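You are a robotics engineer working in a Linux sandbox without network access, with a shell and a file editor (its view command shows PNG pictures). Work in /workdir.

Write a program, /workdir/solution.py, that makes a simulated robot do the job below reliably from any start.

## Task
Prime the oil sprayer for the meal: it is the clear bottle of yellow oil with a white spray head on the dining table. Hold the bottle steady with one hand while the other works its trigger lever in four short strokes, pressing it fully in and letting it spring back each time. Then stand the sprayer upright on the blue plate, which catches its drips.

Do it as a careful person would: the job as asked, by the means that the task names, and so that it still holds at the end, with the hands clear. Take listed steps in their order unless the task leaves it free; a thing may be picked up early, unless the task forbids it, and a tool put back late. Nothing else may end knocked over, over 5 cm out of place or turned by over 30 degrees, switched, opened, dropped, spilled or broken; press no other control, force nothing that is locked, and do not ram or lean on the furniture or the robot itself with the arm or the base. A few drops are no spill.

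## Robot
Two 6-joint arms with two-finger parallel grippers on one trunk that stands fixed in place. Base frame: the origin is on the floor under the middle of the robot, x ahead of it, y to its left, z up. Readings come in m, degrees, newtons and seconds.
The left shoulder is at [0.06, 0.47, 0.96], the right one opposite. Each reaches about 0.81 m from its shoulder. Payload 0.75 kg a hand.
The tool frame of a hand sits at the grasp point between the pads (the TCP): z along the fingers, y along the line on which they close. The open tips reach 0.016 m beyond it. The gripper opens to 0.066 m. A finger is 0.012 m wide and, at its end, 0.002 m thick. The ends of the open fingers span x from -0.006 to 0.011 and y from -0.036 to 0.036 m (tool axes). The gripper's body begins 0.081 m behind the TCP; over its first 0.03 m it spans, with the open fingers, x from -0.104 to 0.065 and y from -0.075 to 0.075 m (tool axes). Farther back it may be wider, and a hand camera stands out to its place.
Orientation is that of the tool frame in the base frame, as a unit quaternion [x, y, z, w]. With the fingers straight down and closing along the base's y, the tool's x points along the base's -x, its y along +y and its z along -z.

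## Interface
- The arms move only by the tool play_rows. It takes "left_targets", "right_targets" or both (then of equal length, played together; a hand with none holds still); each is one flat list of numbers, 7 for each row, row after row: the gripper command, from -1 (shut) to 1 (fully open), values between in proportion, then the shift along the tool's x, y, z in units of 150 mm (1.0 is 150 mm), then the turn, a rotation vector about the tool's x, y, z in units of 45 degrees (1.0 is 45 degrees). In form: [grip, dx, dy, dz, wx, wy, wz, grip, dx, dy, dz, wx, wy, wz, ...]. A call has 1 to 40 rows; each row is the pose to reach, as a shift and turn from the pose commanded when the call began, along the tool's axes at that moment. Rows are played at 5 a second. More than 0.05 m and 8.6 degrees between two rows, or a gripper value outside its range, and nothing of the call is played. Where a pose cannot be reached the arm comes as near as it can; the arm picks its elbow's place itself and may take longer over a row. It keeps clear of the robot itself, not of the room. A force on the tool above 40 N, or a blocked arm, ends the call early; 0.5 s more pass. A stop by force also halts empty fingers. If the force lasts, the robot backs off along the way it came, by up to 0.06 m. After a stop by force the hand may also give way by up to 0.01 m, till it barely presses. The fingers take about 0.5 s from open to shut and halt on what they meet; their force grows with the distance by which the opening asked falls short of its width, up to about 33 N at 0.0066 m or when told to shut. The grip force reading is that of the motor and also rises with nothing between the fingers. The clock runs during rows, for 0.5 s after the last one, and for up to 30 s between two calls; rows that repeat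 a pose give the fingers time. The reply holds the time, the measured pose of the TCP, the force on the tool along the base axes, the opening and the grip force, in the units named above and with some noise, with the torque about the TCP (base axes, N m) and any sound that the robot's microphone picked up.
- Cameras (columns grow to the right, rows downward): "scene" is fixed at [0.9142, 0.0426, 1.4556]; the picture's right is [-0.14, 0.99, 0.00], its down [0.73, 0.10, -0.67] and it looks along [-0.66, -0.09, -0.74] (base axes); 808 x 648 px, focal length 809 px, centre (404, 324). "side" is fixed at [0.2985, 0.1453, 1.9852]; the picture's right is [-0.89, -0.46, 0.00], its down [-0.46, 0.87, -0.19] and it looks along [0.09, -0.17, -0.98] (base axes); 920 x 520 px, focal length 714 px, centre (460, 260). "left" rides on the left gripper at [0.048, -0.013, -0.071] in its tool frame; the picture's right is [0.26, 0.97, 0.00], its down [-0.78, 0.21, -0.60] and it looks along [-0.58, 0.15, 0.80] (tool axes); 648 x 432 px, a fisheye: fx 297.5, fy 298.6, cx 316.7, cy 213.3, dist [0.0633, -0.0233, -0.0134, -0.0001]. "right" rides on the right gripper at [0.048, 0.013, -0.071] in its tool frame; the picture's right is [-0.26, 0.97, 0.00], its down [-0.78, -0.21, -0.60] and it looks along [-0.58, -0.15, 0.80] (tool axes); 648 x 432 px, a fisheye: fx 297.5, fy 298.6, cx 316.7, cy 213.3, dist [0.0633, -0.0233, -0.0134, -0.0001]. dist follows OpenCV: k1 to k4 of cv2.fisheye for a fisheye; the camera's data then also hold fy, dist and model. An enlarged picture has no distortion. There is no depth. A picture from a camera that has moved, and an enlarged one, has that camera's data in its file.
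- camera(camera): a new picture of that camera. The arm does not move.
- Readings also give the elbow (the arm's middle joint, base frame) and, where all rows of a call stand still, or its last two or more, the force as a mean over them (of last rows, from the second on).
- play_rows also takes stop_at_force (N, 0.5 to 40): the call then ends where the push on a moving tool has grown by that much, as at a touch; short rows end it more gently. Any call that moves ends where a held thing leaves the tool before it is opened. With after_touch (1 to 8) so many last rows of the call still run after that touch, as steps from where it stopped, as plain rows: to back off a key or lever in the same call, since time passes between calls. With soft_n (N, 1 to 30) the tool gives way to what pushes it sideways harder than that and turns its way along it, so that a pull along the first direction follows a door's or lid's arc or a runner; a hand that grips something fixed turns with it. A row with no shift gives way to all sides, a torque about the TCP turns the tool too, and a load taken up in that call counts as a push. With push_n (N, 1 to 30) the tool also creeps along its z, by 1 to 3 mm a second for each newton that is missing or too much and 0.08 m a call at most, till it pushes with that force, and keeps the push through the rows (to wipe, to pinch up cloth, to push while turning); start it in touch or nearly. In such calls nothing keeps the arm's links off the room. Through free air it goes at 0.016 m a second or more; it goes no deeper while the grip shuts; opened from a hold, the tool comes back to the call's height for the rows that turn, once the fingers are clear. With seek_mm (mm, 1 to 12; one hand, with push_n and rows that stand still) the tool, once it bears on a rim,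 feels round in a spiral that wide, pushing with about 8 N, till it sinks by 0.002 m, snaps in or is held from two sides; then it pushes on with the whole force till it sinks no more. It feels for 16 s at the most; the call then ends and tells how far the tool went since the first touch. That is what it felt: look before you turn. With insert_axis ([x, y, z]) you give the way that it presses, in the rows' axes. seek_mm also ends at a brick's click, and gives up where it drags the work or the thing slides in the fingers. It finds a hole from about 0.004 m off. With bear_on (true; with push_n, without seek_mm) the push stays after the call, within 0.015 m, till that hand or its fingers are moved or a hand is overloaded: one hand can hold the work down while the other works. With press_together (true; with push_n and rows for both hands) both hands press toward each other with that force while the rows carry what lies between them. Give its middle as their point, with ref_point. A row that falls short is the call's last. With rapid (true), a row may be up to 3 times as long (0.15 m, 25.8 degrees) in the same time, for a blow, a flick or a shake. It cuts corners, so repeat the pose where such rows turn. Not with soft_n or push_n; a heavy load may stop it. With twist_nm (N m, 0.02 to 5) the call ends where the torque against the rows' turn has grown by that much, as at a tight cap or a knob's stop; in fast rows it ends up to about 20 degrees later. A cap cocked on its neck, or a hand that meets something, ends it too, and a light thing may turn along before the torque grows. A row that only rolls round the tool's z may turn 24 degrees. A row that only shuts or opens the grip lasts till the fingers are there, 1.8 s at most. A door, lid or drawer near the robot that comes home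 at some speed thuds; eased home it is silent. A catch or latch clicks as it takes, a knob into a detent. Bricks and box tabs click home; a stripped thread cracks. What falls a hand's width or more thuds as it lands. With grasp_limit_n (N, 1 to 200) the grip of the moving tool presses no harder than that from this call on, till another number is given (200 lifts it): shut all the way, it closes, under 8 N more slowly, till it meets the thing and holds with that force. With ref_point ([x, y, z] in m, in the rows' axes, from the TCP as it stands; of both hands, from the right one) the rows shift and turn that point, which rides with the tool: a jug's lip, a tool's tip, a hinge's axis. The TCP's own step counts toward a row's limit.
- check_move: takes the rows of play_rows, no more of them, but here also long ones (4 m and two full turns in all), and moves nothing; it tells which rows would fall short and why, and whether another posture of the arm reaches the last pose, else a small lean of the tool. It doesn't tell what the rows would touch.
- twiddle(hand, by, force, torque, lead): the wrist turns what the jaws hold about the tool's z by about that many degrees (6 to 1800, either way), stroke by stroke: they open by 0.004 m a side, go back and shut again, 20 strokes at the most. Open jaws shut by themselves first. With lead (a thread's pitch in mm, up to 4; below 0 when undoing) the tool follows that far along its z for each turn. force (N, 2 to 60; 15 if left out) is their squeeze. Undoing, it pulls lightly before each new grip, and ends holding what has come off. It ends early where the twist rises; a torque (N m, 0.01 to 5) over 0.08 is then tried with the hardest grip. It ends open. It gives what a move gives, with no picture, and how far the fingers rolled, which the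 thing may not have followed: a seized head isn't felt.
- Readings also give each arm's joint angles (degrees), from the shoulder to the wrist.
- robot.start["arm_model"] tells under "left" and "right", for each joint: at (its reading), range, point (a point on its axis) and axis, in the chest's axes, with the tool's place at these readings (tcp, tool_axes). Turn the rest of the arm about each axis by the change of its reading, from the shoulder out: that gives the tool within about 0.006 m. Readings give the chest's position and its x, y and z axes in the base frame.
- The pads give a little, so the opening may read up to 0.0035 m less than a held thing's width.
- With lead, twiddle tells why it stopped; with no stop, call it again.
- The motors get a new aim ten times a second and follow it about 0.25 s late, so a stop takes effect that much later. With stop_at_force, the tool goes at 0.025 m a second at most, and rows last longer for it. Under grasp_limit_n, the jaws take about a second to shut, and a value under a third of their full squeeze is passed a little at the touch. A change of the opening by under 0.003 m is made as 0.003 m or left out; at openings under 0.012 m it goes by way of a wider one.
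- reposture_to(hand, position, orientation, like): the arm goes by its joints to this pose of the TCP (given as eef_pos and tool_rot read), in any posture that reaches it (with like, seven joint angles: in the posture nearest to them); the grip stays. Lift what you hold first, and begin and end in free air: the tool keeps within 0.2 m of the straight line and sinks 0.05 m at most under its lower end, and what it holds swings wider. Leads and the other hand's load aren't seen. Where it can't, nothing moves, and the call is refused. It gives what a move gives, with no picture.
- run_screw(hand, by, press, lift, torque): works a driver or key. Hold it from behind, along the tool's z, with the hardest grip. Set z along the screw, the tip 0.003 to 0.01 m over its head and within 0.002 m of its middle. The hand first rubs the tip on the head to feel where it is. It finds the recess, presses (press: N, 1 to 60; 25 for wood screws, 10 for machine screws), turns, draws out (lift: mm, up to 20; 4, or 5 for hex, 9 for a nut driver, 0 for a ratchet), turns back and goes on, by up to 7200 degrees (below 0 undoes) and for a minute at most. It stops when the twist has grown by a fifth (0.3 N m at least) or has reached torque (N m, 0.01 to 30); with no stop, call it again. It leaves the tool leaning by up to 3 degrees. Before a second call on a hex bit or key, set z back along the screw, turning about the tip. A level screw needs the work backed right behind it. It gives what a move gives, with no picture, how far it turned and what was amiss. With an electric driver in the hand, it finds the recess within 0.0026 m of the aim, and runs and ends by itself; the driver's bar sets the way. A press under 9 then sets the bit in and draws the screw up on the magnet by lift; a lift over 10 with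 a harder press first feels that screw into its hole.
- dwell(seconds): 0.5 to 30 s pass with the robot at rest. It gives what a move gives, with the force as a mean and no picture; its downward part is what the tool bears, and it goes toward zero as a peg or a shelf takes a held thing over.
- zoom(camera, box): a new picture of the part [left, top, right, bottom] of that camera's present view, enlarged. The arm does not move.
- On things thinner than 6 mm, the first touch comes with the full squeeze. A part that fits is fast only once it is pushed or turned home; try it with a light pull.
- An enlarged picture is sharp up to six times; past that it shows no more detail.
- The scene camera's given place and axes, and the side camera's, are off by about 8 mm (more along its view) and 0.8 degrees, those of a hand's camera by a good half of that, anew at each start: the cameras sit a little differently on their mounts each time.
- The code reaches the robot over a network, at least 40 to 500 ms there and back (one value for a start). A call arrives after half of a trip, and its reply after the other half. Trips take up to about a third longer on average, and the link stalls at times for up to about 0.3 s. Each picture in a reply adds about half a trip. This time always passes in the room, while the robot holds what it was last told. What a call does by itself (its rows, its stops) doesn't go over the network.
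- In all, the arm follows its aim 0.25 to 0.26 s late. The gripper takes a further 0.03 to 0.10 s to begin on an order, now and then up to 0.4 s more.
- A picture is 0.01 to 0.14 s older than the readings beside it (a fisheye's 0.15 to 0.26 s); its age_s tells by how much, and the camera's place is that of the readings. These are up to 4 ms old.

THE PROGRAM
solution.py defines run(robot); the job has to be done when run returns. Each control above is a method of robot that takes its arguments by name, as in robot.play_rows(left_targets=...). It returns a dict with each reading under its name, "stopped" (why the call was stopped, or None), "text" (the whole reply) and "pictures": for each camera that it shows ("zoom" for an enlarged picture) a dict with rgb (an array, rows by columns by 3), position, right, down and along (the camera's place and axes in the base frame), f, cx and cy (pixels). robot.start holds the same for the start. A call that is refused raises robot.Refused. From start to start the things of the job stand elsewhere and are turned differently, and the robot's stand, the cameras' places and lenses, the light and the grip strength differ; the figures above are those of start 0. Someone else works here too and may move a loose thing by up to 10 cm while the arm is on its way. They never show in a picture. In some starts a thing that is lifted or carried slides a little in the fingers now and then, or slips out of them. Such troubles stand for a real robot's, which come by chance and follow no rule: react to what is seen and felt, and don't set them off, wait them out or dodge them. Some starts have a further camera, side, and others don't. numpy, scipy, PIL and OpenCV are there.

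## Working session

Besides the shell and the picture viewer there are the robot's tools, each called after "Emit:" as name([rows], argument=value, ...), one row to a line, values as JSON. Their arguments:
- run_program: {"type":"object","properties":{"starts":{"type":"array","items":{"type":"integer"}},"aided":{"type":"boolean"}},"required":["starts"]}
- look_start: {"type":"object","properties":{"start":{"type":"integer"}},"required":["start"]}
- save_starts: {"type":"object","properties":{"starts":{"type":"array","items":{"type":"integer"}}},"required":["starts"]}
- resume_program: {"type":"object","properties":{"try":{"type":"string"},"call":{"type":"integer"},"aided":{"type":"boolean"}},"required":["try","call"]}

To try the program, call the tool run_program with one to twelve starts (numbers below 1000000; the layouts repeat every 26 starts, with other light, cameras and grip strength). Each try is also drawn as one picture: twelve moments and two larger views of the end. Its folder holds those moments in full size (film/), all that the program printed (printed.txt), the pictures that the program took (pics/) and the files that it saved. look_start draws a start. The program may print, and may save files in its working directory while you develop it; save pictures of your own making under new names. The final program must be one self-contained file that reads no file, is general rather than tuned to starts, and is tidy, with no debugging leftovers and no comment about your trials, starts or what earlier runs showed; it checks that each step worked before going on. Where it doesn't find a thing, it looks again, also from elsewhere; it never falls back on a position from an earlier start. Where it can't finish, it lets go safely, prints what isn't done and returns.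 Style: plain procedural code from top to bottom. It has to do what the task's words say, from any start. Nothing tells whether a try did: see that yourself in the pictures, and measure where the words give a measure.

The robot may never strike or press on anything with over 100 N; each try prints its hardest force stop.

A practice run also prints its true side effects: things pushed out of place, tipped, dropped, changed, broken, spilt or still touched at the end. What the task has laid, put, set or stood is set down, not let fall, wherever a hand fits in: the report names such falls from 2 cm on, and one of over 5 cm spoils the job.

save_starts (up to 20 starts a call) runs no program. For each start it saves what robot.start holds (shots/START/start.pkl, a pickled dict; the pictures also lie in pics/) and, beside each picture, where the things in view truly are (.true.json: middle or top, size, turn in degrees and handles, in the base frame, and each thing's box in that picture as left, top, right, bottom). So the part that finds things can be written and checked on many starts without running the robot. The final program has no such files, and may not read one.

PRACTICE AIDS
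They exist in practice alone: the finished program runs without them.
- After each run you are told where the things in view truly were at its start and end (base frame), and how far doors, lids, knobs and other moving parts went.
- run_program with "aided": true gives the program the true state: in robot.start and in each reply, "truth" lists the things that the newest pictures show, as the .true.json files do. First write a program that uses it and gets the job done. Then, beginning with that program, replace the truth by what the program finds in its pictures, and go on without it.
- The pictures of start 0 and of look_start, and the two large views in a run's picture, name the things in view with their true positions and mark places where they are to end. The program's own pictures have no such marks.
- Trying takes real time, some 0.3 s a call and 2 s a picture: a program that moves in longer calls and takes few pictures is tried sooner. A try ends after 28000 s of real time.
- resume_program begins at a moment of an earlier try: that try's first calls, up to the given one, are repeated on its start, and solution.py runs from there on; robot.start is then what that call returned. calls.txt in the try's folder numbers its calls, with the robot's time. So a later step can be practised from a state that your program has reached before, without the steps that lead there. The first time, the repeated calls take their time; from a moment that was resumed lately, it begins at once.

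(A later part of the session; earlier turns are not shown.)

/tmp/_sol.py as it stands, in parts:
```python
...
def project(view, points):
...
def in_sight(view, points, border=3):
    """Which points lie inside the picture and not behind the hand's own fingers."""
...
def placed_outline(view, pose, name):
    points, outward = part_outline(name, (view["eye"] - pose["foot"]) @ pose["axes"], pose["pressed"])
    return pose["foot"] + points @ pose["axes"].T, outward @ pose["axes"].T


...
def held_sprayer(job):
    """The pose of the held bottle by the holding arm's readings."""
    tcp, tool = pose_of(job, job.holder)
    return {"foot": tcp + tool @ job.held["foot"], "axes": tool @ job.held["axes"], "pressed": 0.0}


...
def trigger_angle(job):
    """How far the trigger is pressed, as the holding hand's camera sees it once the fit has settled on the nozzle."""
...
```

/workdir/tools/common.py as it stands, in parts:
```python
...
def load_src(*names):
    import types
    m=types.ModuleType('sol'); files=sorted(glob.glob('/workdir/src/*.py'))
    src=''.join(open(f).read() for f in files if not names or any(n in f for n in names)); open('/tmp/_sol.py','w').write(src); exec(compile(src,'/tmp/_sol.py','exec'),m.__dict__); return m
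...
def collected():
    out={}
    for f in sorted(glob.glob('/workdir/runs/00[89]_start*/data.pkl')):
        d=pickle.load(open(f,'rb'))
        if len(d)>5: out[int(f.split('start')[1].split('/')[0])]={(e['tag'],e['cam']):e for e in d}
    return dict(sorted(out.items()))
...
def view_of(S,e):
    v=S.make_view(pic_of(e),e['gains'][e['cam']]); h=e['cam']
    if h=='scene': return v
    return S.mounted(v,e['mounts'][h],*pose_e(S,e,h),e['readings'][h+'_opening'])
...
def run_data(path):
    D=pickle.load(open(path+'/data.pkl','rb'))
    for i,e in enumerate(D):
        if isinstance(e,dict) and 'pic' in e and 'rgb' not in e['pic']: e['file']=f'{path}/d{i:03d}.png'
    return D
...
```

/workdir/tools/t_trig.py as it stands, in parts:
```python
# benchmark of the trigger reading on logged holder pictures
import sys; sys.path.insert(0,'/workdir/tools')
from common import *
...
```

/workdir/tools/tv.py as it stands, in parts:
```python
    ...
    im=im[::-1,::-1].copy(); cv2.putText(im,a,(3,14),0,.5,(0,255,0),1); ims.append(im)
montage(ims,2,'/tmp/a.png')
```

```bash
cd /workdir; sed -n 100,134p runs/067_start636/calls.txt | tr '\n' ';'; echo; grep -E '^ *(trigger_angle|>prime|>stroke|STOPPED|travel|drive)' runs/067_start636/log.txt | sed -n '/>prime/,$p' | sed -E 's/trigger_angle ([-0-9]+\.[0-9])[0-9e-]* grip point in tool .*\[true/\1/; s/ +/ /g' | sed -n 6,30p | cut -c1-160; cat dev/strokes.py; grep -h -A9 STOPPED runs/059_*/log.txt | grep -v '^left_\|^right_' | cut -c1-200 | head -20
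```

```text
100 172.4 s reposture_to;101 173.8 s play_rows;102 173.8 s camera;103 176.5 s play_rows;104 176.6 s camera;105 179.2 s play_rows;106 179.2 s camera;107 181.8 s play_rows;108 181.8 s camera;109 184.3 s play_rows;110 184.4 s camera;111 187.3 s play_rows;112 189.2 s play_rows;113 190.0 s reposture_to;114 191.4 s play_rows;115 191.5 s camera;116 193.9 s play_rows;117 194.0 s camera;118 196.7 s play_rows;119 196.7 s camera;120 198.7 s reposture_to;121 200.6 s play_rows;122 200.7 s camera;123 203.3 s play_rows;124 203.4 s camera;125 206.4 s play_rows;126 208.2 s play_rows;127 210.0 s play_rows;128 210.8 s reposture_to;129 212.2 s play_rows;130 212.2 s camera;131 214.8 s play_rows;132 214.8 s camera;133 218.0 s play_rows;134 221.4 s play_rows;
 1.9 (0.489,-0.121,0.793) nz 163 tilt 2 trig -0.0] [45] push 8.0 F [10.0, 4.0] o0.0585 
 drive l [ 0.406 -0.116 0.962] F[ 13 -12 -1] o0.0 err [1.4 0.8 2.5] [-0.3 -0.4 0. ] t171.6 [true (0.489,-0.121,0.793) nz 163 tilt 2 trig -0.0]
 travel l [ 0.406 -0.116 0.962] F[0 0 0] o0.0 err [-0. 0. -0.3] q[44.5, 55.3, 0.0, 52.1, -90.7, -61.4, 66.1] t172.4
 >stroke #100 left 1.0 False
 11.2 (0.494,-0.125,0.795) nz 162 tilt 1 trig 11.2] [46] push 8.0 F [23.0, 7.0] o0.0585 
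 13.4 (0.495,-0.125,0.796) nz 162 tilt 2 trig 13.2] [47] push 12.0 F [27.0, 14.0] o0.0585 
 17.8 (0.494,-0.123,0.797) nz 162 tilt 2 trig 18.0] [48] push 16.0 F [27.0, 22.0] o0.0585 
 20.1 (0.493,-0.122,0.796) nz 163 tilt 3 trig 20.0] [49] push 18.0 F [12.0, 24.0] o0.0585 
 -2.0 (0.488,-0.119,0.795) nz 164 tilt 2 trig -0.0] [50] push 18.0 F [7.0, 5.0] o0.0585 
 drive l [ 0.404 -0.113 0.957] F[ 9 -10 -3] o0.0 err [-1.3 0.2 -5.9] [ 0.3 0.1 -0.6] t187.3 [true (0.488,-0.119,0.795) nz 164 tilt 2 trig -0.0]
 drive l [ 0.405 -0.113 0.962] F[-11 10 -2] o0.0 err [-0.5 -0.1 -0.9] [ 0.1 0.2 -0.2] t189.2 [true (0.489,-0.119,0.795) nz 164 tilt 2 trig -0.0]
 travel l [ 0.405 -0.113 0.963] F[ 6 -6 0] o0.0 err [0.3 0.1 1.1] q[44.3, 54.9, 0.0, 52.6, -91.0, -61.9, 66.5] t190.0
 >stroke #113 left 1.0 True
 19.2 (0.491,-0.119,0.796) nz 163 tilt 4 trig 19.2] [51] push 18.0 F [11.0, 21.0] o0.0587 
 19.1 (0.492,-0.120,0.796) nz 163 tilt 4 trig 18.9] [52] push 20.0 F [21.0, 21.0] o0.0587 
 1.2 (0.488,-0.119,0.794) nz 164 tilt 4 trig -0.0] [53] push 18.0 F [12.0, 4.0] o0.0587 
 travel l [ 0.406 -0.114 0.962] F[-5 6 0] o0.0 err [-0.5 -0.2 -0. ] q[44.3, 54.9, 0.0, 52.5, -91.7, -61.5, 66.9] t198.7
 >stroke #120 left 1.0 True
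 STOPPED play_rows stopped in row 4 (left hand): the force on the tool passed its limit at 40 N (the readings are from after the stop); the commanded pose is no
 4.9 (0.501,-0.129,0.795) nz 161 tilt 6 trig 0.0] [54] push 18.0 F [6.0, 6.0] o0.059 
 0.6 (0.482,-0.113,0.793) nz 165 tilt 5 trig -0.0] [55] push 18.0 F [19.0, 3.0] o0.0587 
 drive l [ 0.403 -0.106 0.956] F[-4 4 -3] o0.0 err [ 2.1 1.8 -7.8] [ 0.2 0.1 -0.1] t206.4 [true (0.481,-0.112,0.792) nz 165 tilt 5 trig -0.0]
 drive l [ 0.404 -0.106 0.958] F[ 17 -17 -4] o0.0 err [ 2.5 1.2 -5.6] [0.2 0.5 0.2] t208.2 [true (0.481,-0.112,0.792) nz 165 tilt 5 trig -0.0]
 drive l [ 0.402 -0.107 0.965] F[-5 4 -4] o0.0 err [0.4 0.4 2. ] [0. 0.1 0.2] t210.0 [true (0.481,-0.112,0.791) nz 165 tilt 5 trig -0.0]
 travel l [ 0.402 -0.107 0.965] F[-6 6 0] o0.0 err [-0.1 0.1 -0.3] q[44.2, 52.6, 0.0, 56.5, -90.2, -61.8, 64.6] t210.8

# ======== dev: many strokes
class Done(BaseException): pass
def press(job,hand,side,push,rows,hold):
    holder, (tcp, tool) = job.holder, pose_of(job, hand)
    outward, axis = side * pose_of(job, holder)[1][:, 1], held_sprayer(job)["axes"][:, 2]
    joints = {name: joints_of(job, name) for name in SIDE}
    brace = {hand: push_lead(hand, joints[hand], -outward), holder: push_lead(holder, joints[holder], outward, trigger_tip(job.held))}
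    now = rest = {name: joints[name] + job.lead[name] for name in SIDE}
    rad=heading(joints[hand][0]); tan=heading(joints[hand][0]+90)
    def F():
        f=np.array(job.readings[hand+'_force']); return np.round([f@rad,f@tan,f[2]]).astype(int)
    f0=F(); t0=job.readings['t']
    swung = spin(side * (READY_GAP - 0.002 + 0.0006 * push) / HAND * axis) @ tool
    leads = {name: push * brace[name] for name in SIDE}
    aims = {name: rest[name] + leads[name] - np.clip(leads[name], -UNBRACED, UNBRACED) for name in SIDE}
    aims[hand] += inverse(hand, tcp + HAND * (swung - tool)[:, 2], swung) - joints[hand]
    stopped = play(job, {name: list(np.linspace(now[name], aims[name], rows+1))+[aims[name]]*hold for name in SIDE})
    f1=F(); dq=joints_of(job,hand)-joints[hand]
    log('S',rows,hold,push,'rest',f0,'end',f1,'dq',np.round(dq,2),'daim',np.round(aims[hand]-rest[hand],2),'trig',TRUTH['oil sprayer trigger'].get('now'),'dt',round(job.readings['t']-t0,1),(stopped or '')[:30])
    now = {name: joints_of(job, name) + job.lead[name] for name in SIDE} if stopped else aims
    if not stopped and hold==0:
        seq=[]
        for k in range(3):
            call(job,'dwell',seconds=0.5); seq.append(F())
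        log('D',*seq)
    play(job, {name: np.linspace(now[name], rest[name], 5) for name in SIDE})
def prime(job):
    hand, skew = OTHER[job.holder], held_skew(job); job.push=22
    place, attitude = approach_trigger(job, hand, skew)
    place -= trigger_tip(held_sprayer(job))
    log('STRETCH',stretch_of(hand,(place+trigger_tip(held_sprayer(job)),attitude)),stretch_of(job.holder,pose_of(job,job.holder)))
    for k in range(45):
        if k%9==0: trigger_angle(job)
        move(job, hand, (place + trigger_tip(held_sprayer(job)), attitude), 0.08, 0.003)
        settle(job, hand)
        try: press(job,hand,np.sign(skew),22,*[(4,0),(10,2),(4,3)][k%3])
        except job.robot.Refused as e: log('REFUSED',e); raise Done
    raise Done
_run2=run
def run(robot):
    global ATTEMPTS
    ATTEMPTS=5
    try: _run2(robot)
    except Done: pass
STOPPED play_rows stopped in row 11 (left hand): the force on the tool passed its limit at 40 N (the readings are from after the stop); the commanded pose is now the measured one | t: 250.7
S 10 2 22 rest [-8  0  1] end [-12  -4   1] dq [-0.17  0.03 -0.33 -2.51 11.15  0.06] daim [ 4.57  0.    0.   -4.56 14.99  1.33] trig 1.3 dt 2.9 stopped in row 11 (left hand):
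--
STOPPED play_rows stopped in row 7 (left hand): the force on the tool passed its limit at 40 N (the readings are from after the stop); the commanded pose is now the measured one | t: 261.0
S 4 3 22 rest [-3  1  0] end [-10  -3   1] dq [-0.77 -0.01 -0.12 -3.8  12.35  0.51] daim [ 4.58  0.    0.   -5.29 14.82  1.7 ] trig 3.1 dt 2.2 stopped in row 7 (left hand): 
--
STOPPED play_rows stopped in row 5 (left hand): the force on the tool passed its limit at 40 N (the readings are from after the stop); the commanded pose is now the measured one | t: 338.3
drive l [ 0.432 -0.084  0.952] F[-14  14  -1] o0.0034 err [18.6  9.7 -7.4] [0.5 0.8 2.2] t338.3 [true (0.491,-0.086,0.777) nz -174 tilt 12 trig -0.0]
--
STOPPED play_rows stopped in row 6 (left hand): the force on the tool passed its limit at 40 N (the readings are from after the stop); the commanded pose is now the measured one | t: 213.6
S 4 3 22 rest [-17   0  -1] end [-9 -2  1] dq [-0.4   0.03 -0.5  -2.2  11.38 -0.7 ] daim [ 4.28  0.   -0.14 -4.19 14.95  0.4 ] trig 2.3 dt 1.9 stopped in row 6 (left hand): 
--
STOPPED play_rows stopped in row 7 (left hand): the force on the tool passed its limit at 40 N (the readings are from after the stop); the commanded pose is now the measured one | t: 515.3
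S 4 3 22 rest [-10  -1   0] end [-4 -4  0] dq [-0.69  0.07 -0.19 -3.45 12.14  0.82] daim [ 4.46 -0.   -0.18 -5.02 14.9   2.56] trig 2.7 dt 2.2 stopped in row 7 (left hand): 
```

```bash
cd /workdir; for s in 641 642; do grep -E '^ *(trigger_angle|>prime)' runs/067_start$s/log.txt | sed -E 's/trigger_angle ([-0-9]+\.[0-9])[0-9e-]* grip point in tool/\1/; s/\[true //; s/ o0.*//; s/ +/ /g' | tail -n 21 | cut -c1-160; done
```

```text
>prime #37
 -0.3 [-3. -0.4 1.1] axis [-54.9 -0.8 -16.3] nozzle -94.3 (0.504,0.039,0.768) nz 1 tilt 4 trig -0.0] [22] push 8.0 F [13.0, 3.0]
 16.2 [-3. -0.3 0.5] axis [-55. -0.5 -16.2] nozzle -94.4 (0.503,0.038,0.768) nz 1 tilt 4 trig 14.8] [23] push 8.0 F [6.0, 20.0]
 18.7 [-3. -0.4 0.5] axis [-55. -0.5 -16.2] nozzle -94.6 (0.503,0.038,0.768) nz 1 tilt 4 trig 18.2] [24] push 12.0 F [8.0, 7.0]
 21.2 [-4.1 0.2 0. ] axis [-54.9 1.8 -16.2] nozzle -91.7 (0.504,0.037,0.767) nz 1 tilt 5 trig 20.0] [25] push 16.0 F [9.0, 12.0]
 1.1 [-4.3 0.2 0. ] axis [-54.9 2.3 -16.3] nozzle -95.2 (0.504,0.037,0.768) nz 0 tilt 4 trig -0.0] [26] push 16.0 F [7.0, 4.0]
 21.4 [-5.2 0.9 -0.5] axis [-54.7 4.4 -16.4] nozzle -94.5 (0.503,0.036,0.767) nz 0 tilt 6 trig 20.0] [27] push 16.0 F [14.0, 20.0]
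 0.5 [-5.3 0.9 -0.4] axis [-54.7 4.4 -16.4] nozzle -96.1 (0.503,0.037,0.769) nz 0 tilt 5 trig -0.0] [28] push 16.0 F [5.0, 9.0]
 19.7 [-5.4 1.1 -0.7] axis [-54.7 4.9 -16.3] nozzle -97.2 (0.503,0.037,0.769) nz 0 tilt 7 trig 20.0] [29] push 16.0 F [9.0, 10.0]
 19.7 [-5.7 1.3 -0.9] axis [-54.7 5.7 -16.2] nozzle -97.8 (0.502,0.037,0.769) nz 0 tilt 8 trig 20.0] [30] push 18.0 F [10.0, 22.0]
 -0.1 [-5.9 1.3 -0.7] axis [-54.6 5.7 -16.3] nozzle -96.2 (0.503,0.037,0.770) nz 0 tilt 6 trig -0.0] [31] push 16.0 F [1.0, 6.0]
 15.6 [-5.8 1.3 -0.9] axis [-54.6 5.6 -16.3] nozzle -85.5 (0.501,0.037,0.768) nz 0 tilt 7 trig 20.0] [32] push 16.0 F [8.0, 30.0]
 15.5 [-6. 1.3 -0.9] axis [-54.6 6. -16.2] nozzle -85.4 (0.501,0.037,0.769) nz 0 tilt 8 trig 20.0] [33] push 18.1 F [10.0, 10.0]
 16.0 [-6.3 1.4 -0.9] axis [-54.6 6.4 -16.2] nozzle -86.8 (0.501,0.037,0.769) nz 0 tilt 8 trig 20.0] [34] push 20.5 F [22.0, 19.0]
 15.8 [-6.6 1.6 -1.1] axis [-54.5 7.2 -16.1] nozzle -89.0 (0.500,0.037,0.768) nz 1 tilt 9 trig 20.0] [35] push 22.9 F [18.0, 21.0]
 16.4 [-7.2 1.9 -1.2] axis [-54.4 8.5 -15.8] nozzle -89.1 (0.500,0.037,0.767) nz 0 tilt 10 trig 20.0] [36] push 25.6 F [29.0, 14.0]
 16.9 [-7.7 2.2 -1.3] axis [-54.3 9.4 -15.7] nozzle -89.0 (0.499,0.038,0.767) nz 0 tilt 11 trig 20.0] [37] push 28.4 F [36.0, 29.0]
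 16.6 [-8.2 2.5 -1.4] axis [-54.1 10.3 -15.7] nozzle -90.8 (0.498,0.038,0.767) nz 0 tilt 12 trig 20.0] [38] push 30.0 F [20.0, 22.0]
 -0.9 [-8.3 2.5 -1.1] axis [-54. 10.4 -15.9] nozzle -97.9 (0.501,0.037,0.770) nz -1 tilt 11 trig -0.0] [39] push 25.6 F [5.0, 7.0]
>prime #97
 3.4 [ 5.1 -0.2 -4.6] axis [-54.8 0.3 -16.8] nozzle 98.7 (0.464,-0.002,0.793) nz -1 tilt 2 trig -0.0] [49] push 8.0 F [3.0, 4.0]
 20.2 [ 4.3 -0.4 -5.2] axis [-54.4 -1.8 -18. ] nozzle 105.9 (0.463,-0.001,0.791) nz -1 tilt 4 trig 19.0] [50] push 8.0 F [6.0, 7.0]
 1.0 [ 4.2 -0.4 -5.2] axis [-54.3 -1.8 -18.3] nozzle 91.4 (0.464,0.001,0.791) nz 0 tilt 4 trig -0.0] [51] push 8.0 F [8.0, 9.0]
 19.1 [ 4.2 -0.4 -5.2] axis [-54.3 -1.8 -18.3] nozzle 91.0 (0.463,0.000,0.791) nz -1 tilt 5 trig 19.4] [52] push 8.0 F [8.0, 9.0]
 19.5 [ 4. -0.5 -5.3] axis [-54.2 -2.3 -18.3] nozzle 90.9 (0.463,0.001,0.790) nz 0 tilt 5 trig 20.0] [53] push 12.0 F [9.0, 12.0]
 -0.0 [ 3.9 -0.4 -5.3] axis [-54. -2.4 -19.1] nozzle 90.9 (0.463,0.002,0.790) nz 0 tilt 5 trig -0.0] [54] push 8.0 F [8.0, 1.0]
 19.8 [ 4. -0.4 -5.3] axis [-54. -2.3 -19.1] nozzle 91.7 (0.462,0.001,0.790) nz 0 tilt 6 trig 20.0] [55] push 8.0 F [12.0, 12.0]
 0.5 [ 3.9 -0.4 -5.3] axis [-53.8 -2.3 -19.5] nozzle 91.4 (0.463,0.001,0.790) nz 0 tilt 5 trig -0.0] [56] push 8.0 F [3.0, 16.0]
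 20.3 [ 4.3 0.8 -3.1] axis [-54.7 -0.6 -16.9] nozzle 93.1 (0.463,0.001,0.790) nz 0 tilt 6 trig 20.0] [57] push 8.0 F [7.0, 10.0]
 0.9 [ 3.9 -0.4 -5.3] axis [-53.7 -2.3 -19.8] nozzle 91.4 (0.464,0.002,0.790) nz 0 tilt 6 trig -0.0] [58] push 8.0 F [4.0, 14.0]
```

```bash
cd /workdir; cat tools/common.py | sed -n 1,200p | grep -n 'def ' ; cat > tools/t_noz.py <<'EOF'
# crops of holder pictures with the outlines as tracked by trigger_angle
import sys; sys.path.insert(0,'/workdir/tools')
from common import *
from types import SimpleNamespace
S=load_src(); ims=[]
for a in sys.argv[1:]:
    r,i=a.split(':'); D=run_data('/workdir/runs/'+r); e=D[int(i)]
    job=SimpleNamespace(held=e['held'],holder=e['holder'],readings=e['readings']); v=view_of(S,e); S.look=lambda j,c:v
    ang=S.trigger_angle(job); p=dict(S.held_sprayer(job),pressed=ang)
    im=cv2.resize((np.clip(v['rgb'],0,1)*255).astype(np.uint8)[:,:,::-1],None,fx=3,fy=3,interpolation=cv2.INTER_CUBIC)
    for n,c in(('neck',(0,255,0)),('head',(255,0,0)),('nozzle',(0,0,255)),('trigger',(255,0,255))):
        pts,_=S.placed_outline(v,p,n); s=S.in_sight(v,pts)
        for q in S.project(v,pts[s]): cv2.circle(im,tuple(int(x) for x in (q+.5)*3-.5),1,c,-1)
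    c=(S.project(v,p['foot']+p['axes']@[0.02,0,0.19])*3).astype(int); im=cv2.copyMakeBorder(im,300,300,300,300,cv2.BORDER_CONSTANT)
    im=im[c[1]+300-200:c[1]+300+200,c[0]+300-200:c[0]+300+200].copy(); A=job.held['axes']
    cv2.putText(im,f"{a[-6:]} {ang:.1f} nz{np.degrees(np.arctan2(A[1,0],A[2,0])):.0f}",(4,16),0,.6,(0,0,255),2); ims.append(im)
while len(ims)%3: ims.append(ims[0]*0)
cv2.imwrite('/tmp/a.png',np.vstack([np.hstack(ims[k:k+3]) for k in range(0,len(ims),3)]))
EOF
python3 tools/t_noz.py 067_start641:31 067_start641:32 067_start641:30 067_start642:49 067_start642:50 067_start642:52
```

```text
2:def load_start(i):
7:def load_pic(path):
10:def proj(p,X):
17:def montage(ims,cols,path):
21:def wire(im,pic,O,taz,R=np.eye(3),col=(0,0,255),s=1):
23:    def dr(P): cv2.polylines(im,[np.round(((proj(pic,O+P@R.T)+0.5)*s-0.5)*8).astype(np.int32)],False,col,1,cv2.LINE_AA,3)
26:def load_src(*names):
30:def draw(S,view,pose,names=('oil','head','nozzle','trigger'),s=1,im=None):
37:def true_foot(t):
39:def collected():
45:def views_of(S,d):
48:    def pose(e,h): r=e['readings']; return np.array(r[h+'_eef_pos']),S.Rotation.from_quat(r[h+'_tool_rot']).as_matrix(),r[h+'_opening']
53:def view_of(S,e):
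57:def pose_e(S,e,h): r=e['readings']; return np.array(r[h+'_eef_pos']),S.Rotation.from_quat(r[h+'_tool_rot']).as_matrix()
58:def run_data(path):
63:def pic_of(e): return dict(e['pic'],rgb=cv2.imread(e['file'])[:,:,::-1].copy()) if 'file' in e else e['pic']
```

View /tmp/a.png

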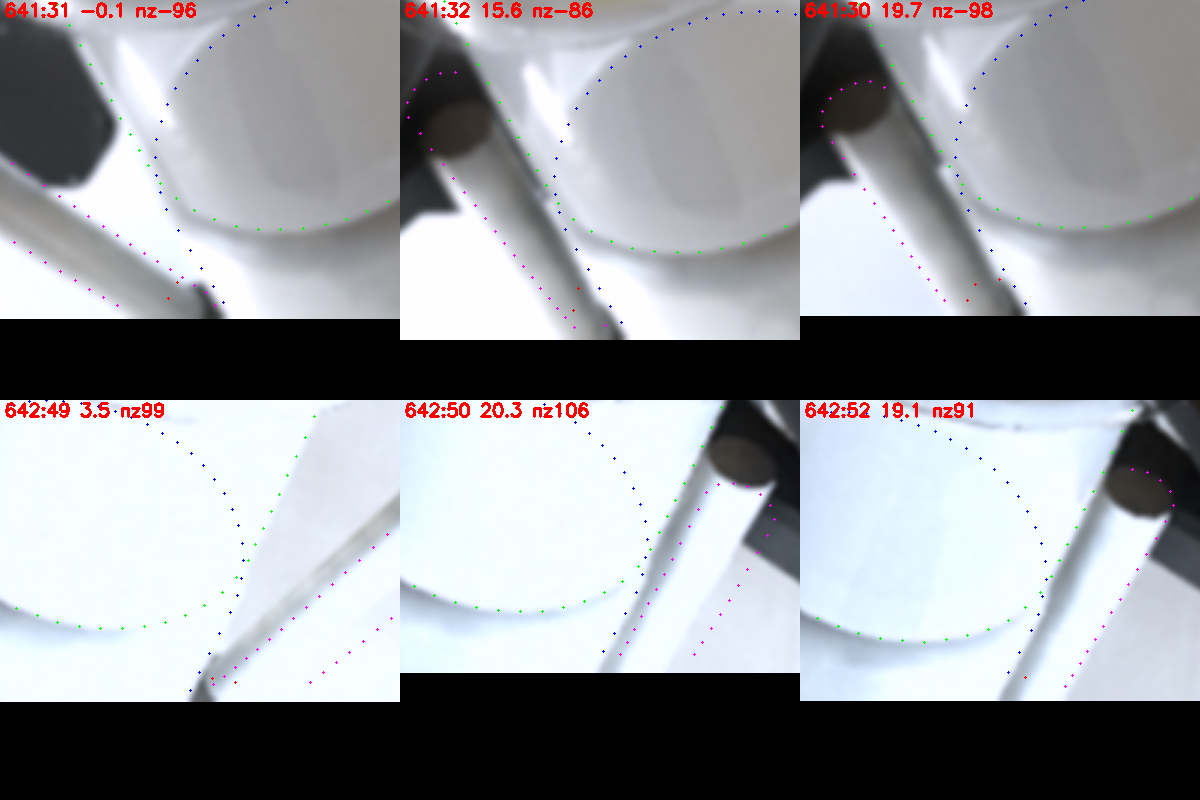

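```bash
cd /workdir && ls && wc -l src/*.py && cat tools/t_trig.py && diff -r bak/src_run062 src
```

```text
__pycache__
bak
dev
exp
log.txt
pics
runs
shots
solution.py
src
start0
tools
  102 src/00_head.py
  529 src/10_vision.py
  197 src/20_motion.py
  146 src/30_plan.py
  626 src/40_job.py
 1600 total
# benchmark of the trigger reading on logged holder pictures
import sys; sys.path.insert(0,'/workdir/tools')
from common import *
from multiprocessing import Pool
from types import SimpleNamespace
S=load_src(); np.set_printoptions(suppress=True,linewidth=220,precision=1)
Q={}; _ft=S.fit_trigger
def ft(v,p): r=_ft(v,p); Q.update(r['quality']); return r
S.fit_trigger=ft
def groups(first):
    G=[]
    for r in sorted(glob.glob('/workdir/runs/0*/data.pkl')):
        n=r.split('/')[-2]
        if int(n[:3])<first: continue
        D=run_data(r[:-9]); g=[]
        for i,e in enumerate(D+[{'tag':'','cam':1,'holder':2}]):
            if not isinstance(e,dict): break
            if e['tag'] in('prime','prime/stroke') and e['cam']==e['holder'] and 'oil sprayer trigger' in e['truth']: g.append((i,e))
            elif g: G.append((n,g)); g=[]
    return G
def run_group(a):
    n,g=a; job=SimpleNamespace(held=g[0][1]['held'],holder=g[0][1]['holder'],mounts=g[0][1]['mounts'],gains=g[0][1]['gains']); out=[]
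    for i,e in g:
        job.readings=e['readings']; v=view_of(S,e); S.look=lambda job,c:v; Q.clear()
        try: a=S.trigger_angle(job)
        except S.Trouble: a=np.nan
        out.append((i,e['truth']['oil sprayer trigger']['now'],a,dict(job.held,q=Q.get('trigger',0))))
    return n,out
if __name__=='__main__':
    with Pool(2) as p: R=p.map(run_group,groups(int(sys.argv[1]) if len(sys.argv)>1 else 20))
    pickle.dump(R,open('/tmp/trig.pkl','wb'))
    for n,o in R: print(f'{n}:{o[0][0]}',' '.join(f'{t:.0f}({a-t:+.1f})' for i,t,a,h in o).replace('-0(','0('))
    A=np.array([(t,a) for n,o in R for i,t,a,h in o])
    for name,m in(('rest',A[:,0]<1),('mid',(A[:,0]>1)&(A[:,0]<16)),('full',A[:,0]>=16)):
        d=A[m,1]-A[m,0]; print(name,m.sum(),'mean %.2f sd %.2f'%(np.nanmean(d),np.nanstd(d)),np.round(np.nanpercentile(d,[0,5,50,95,100]),2))
    bad=[(round(a-t,1),n,i,t) for n,o in R for i,t,a,h in o if t>=12 and abs(a-t)>1.1]; print('off',sorted(bad))
    print('lost',[(n,i) for n,o in R for i,t,a,h in o if np.isnan(a)])
diff -r bak/src_run062/40_job.py src/40_job.py
329c329
<     """Lower the bottle in short steps until something bears it."""
---
>     """Lower the bottle in short steps until the hand stays farther above its goal than friction can hold it."""
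331a332
>     lag = 0.023 * np.linalg.norm((goal - SHOULDER[hand])[:2])
336c337
<         if (before - height < 0.003 and height - goal[2] > 0.017) or job.readings[hand + "_opening"] < HEAD_RADIUS:
---
>         if (before - height < 0.003 and height - goal[2] > lag) or job.readings[hand + "_opening"] < HEAD_RADIUS:
452c453
<     """How far the trigger is pressed, in degrees, as the holding hand's camera sees it."""
---
>     """How far the trigger is pressed, as the holding hand's camera sees it once the fit has settled on the nozzle."""
454c455,459
<     sprayer = fit_trigger(view, held_sprayer(job))
---
>     sprayer = held_sprayer(job)
>     for _ in range(3):
>         before, sprayer = sprayer, fit_trigger(view, sprayer)
>         if abs(wrap(azimuth(sprayer["axes"][:, 0]) - azimuth(before["axes"][:, 0]))) < 4:
>             break
```

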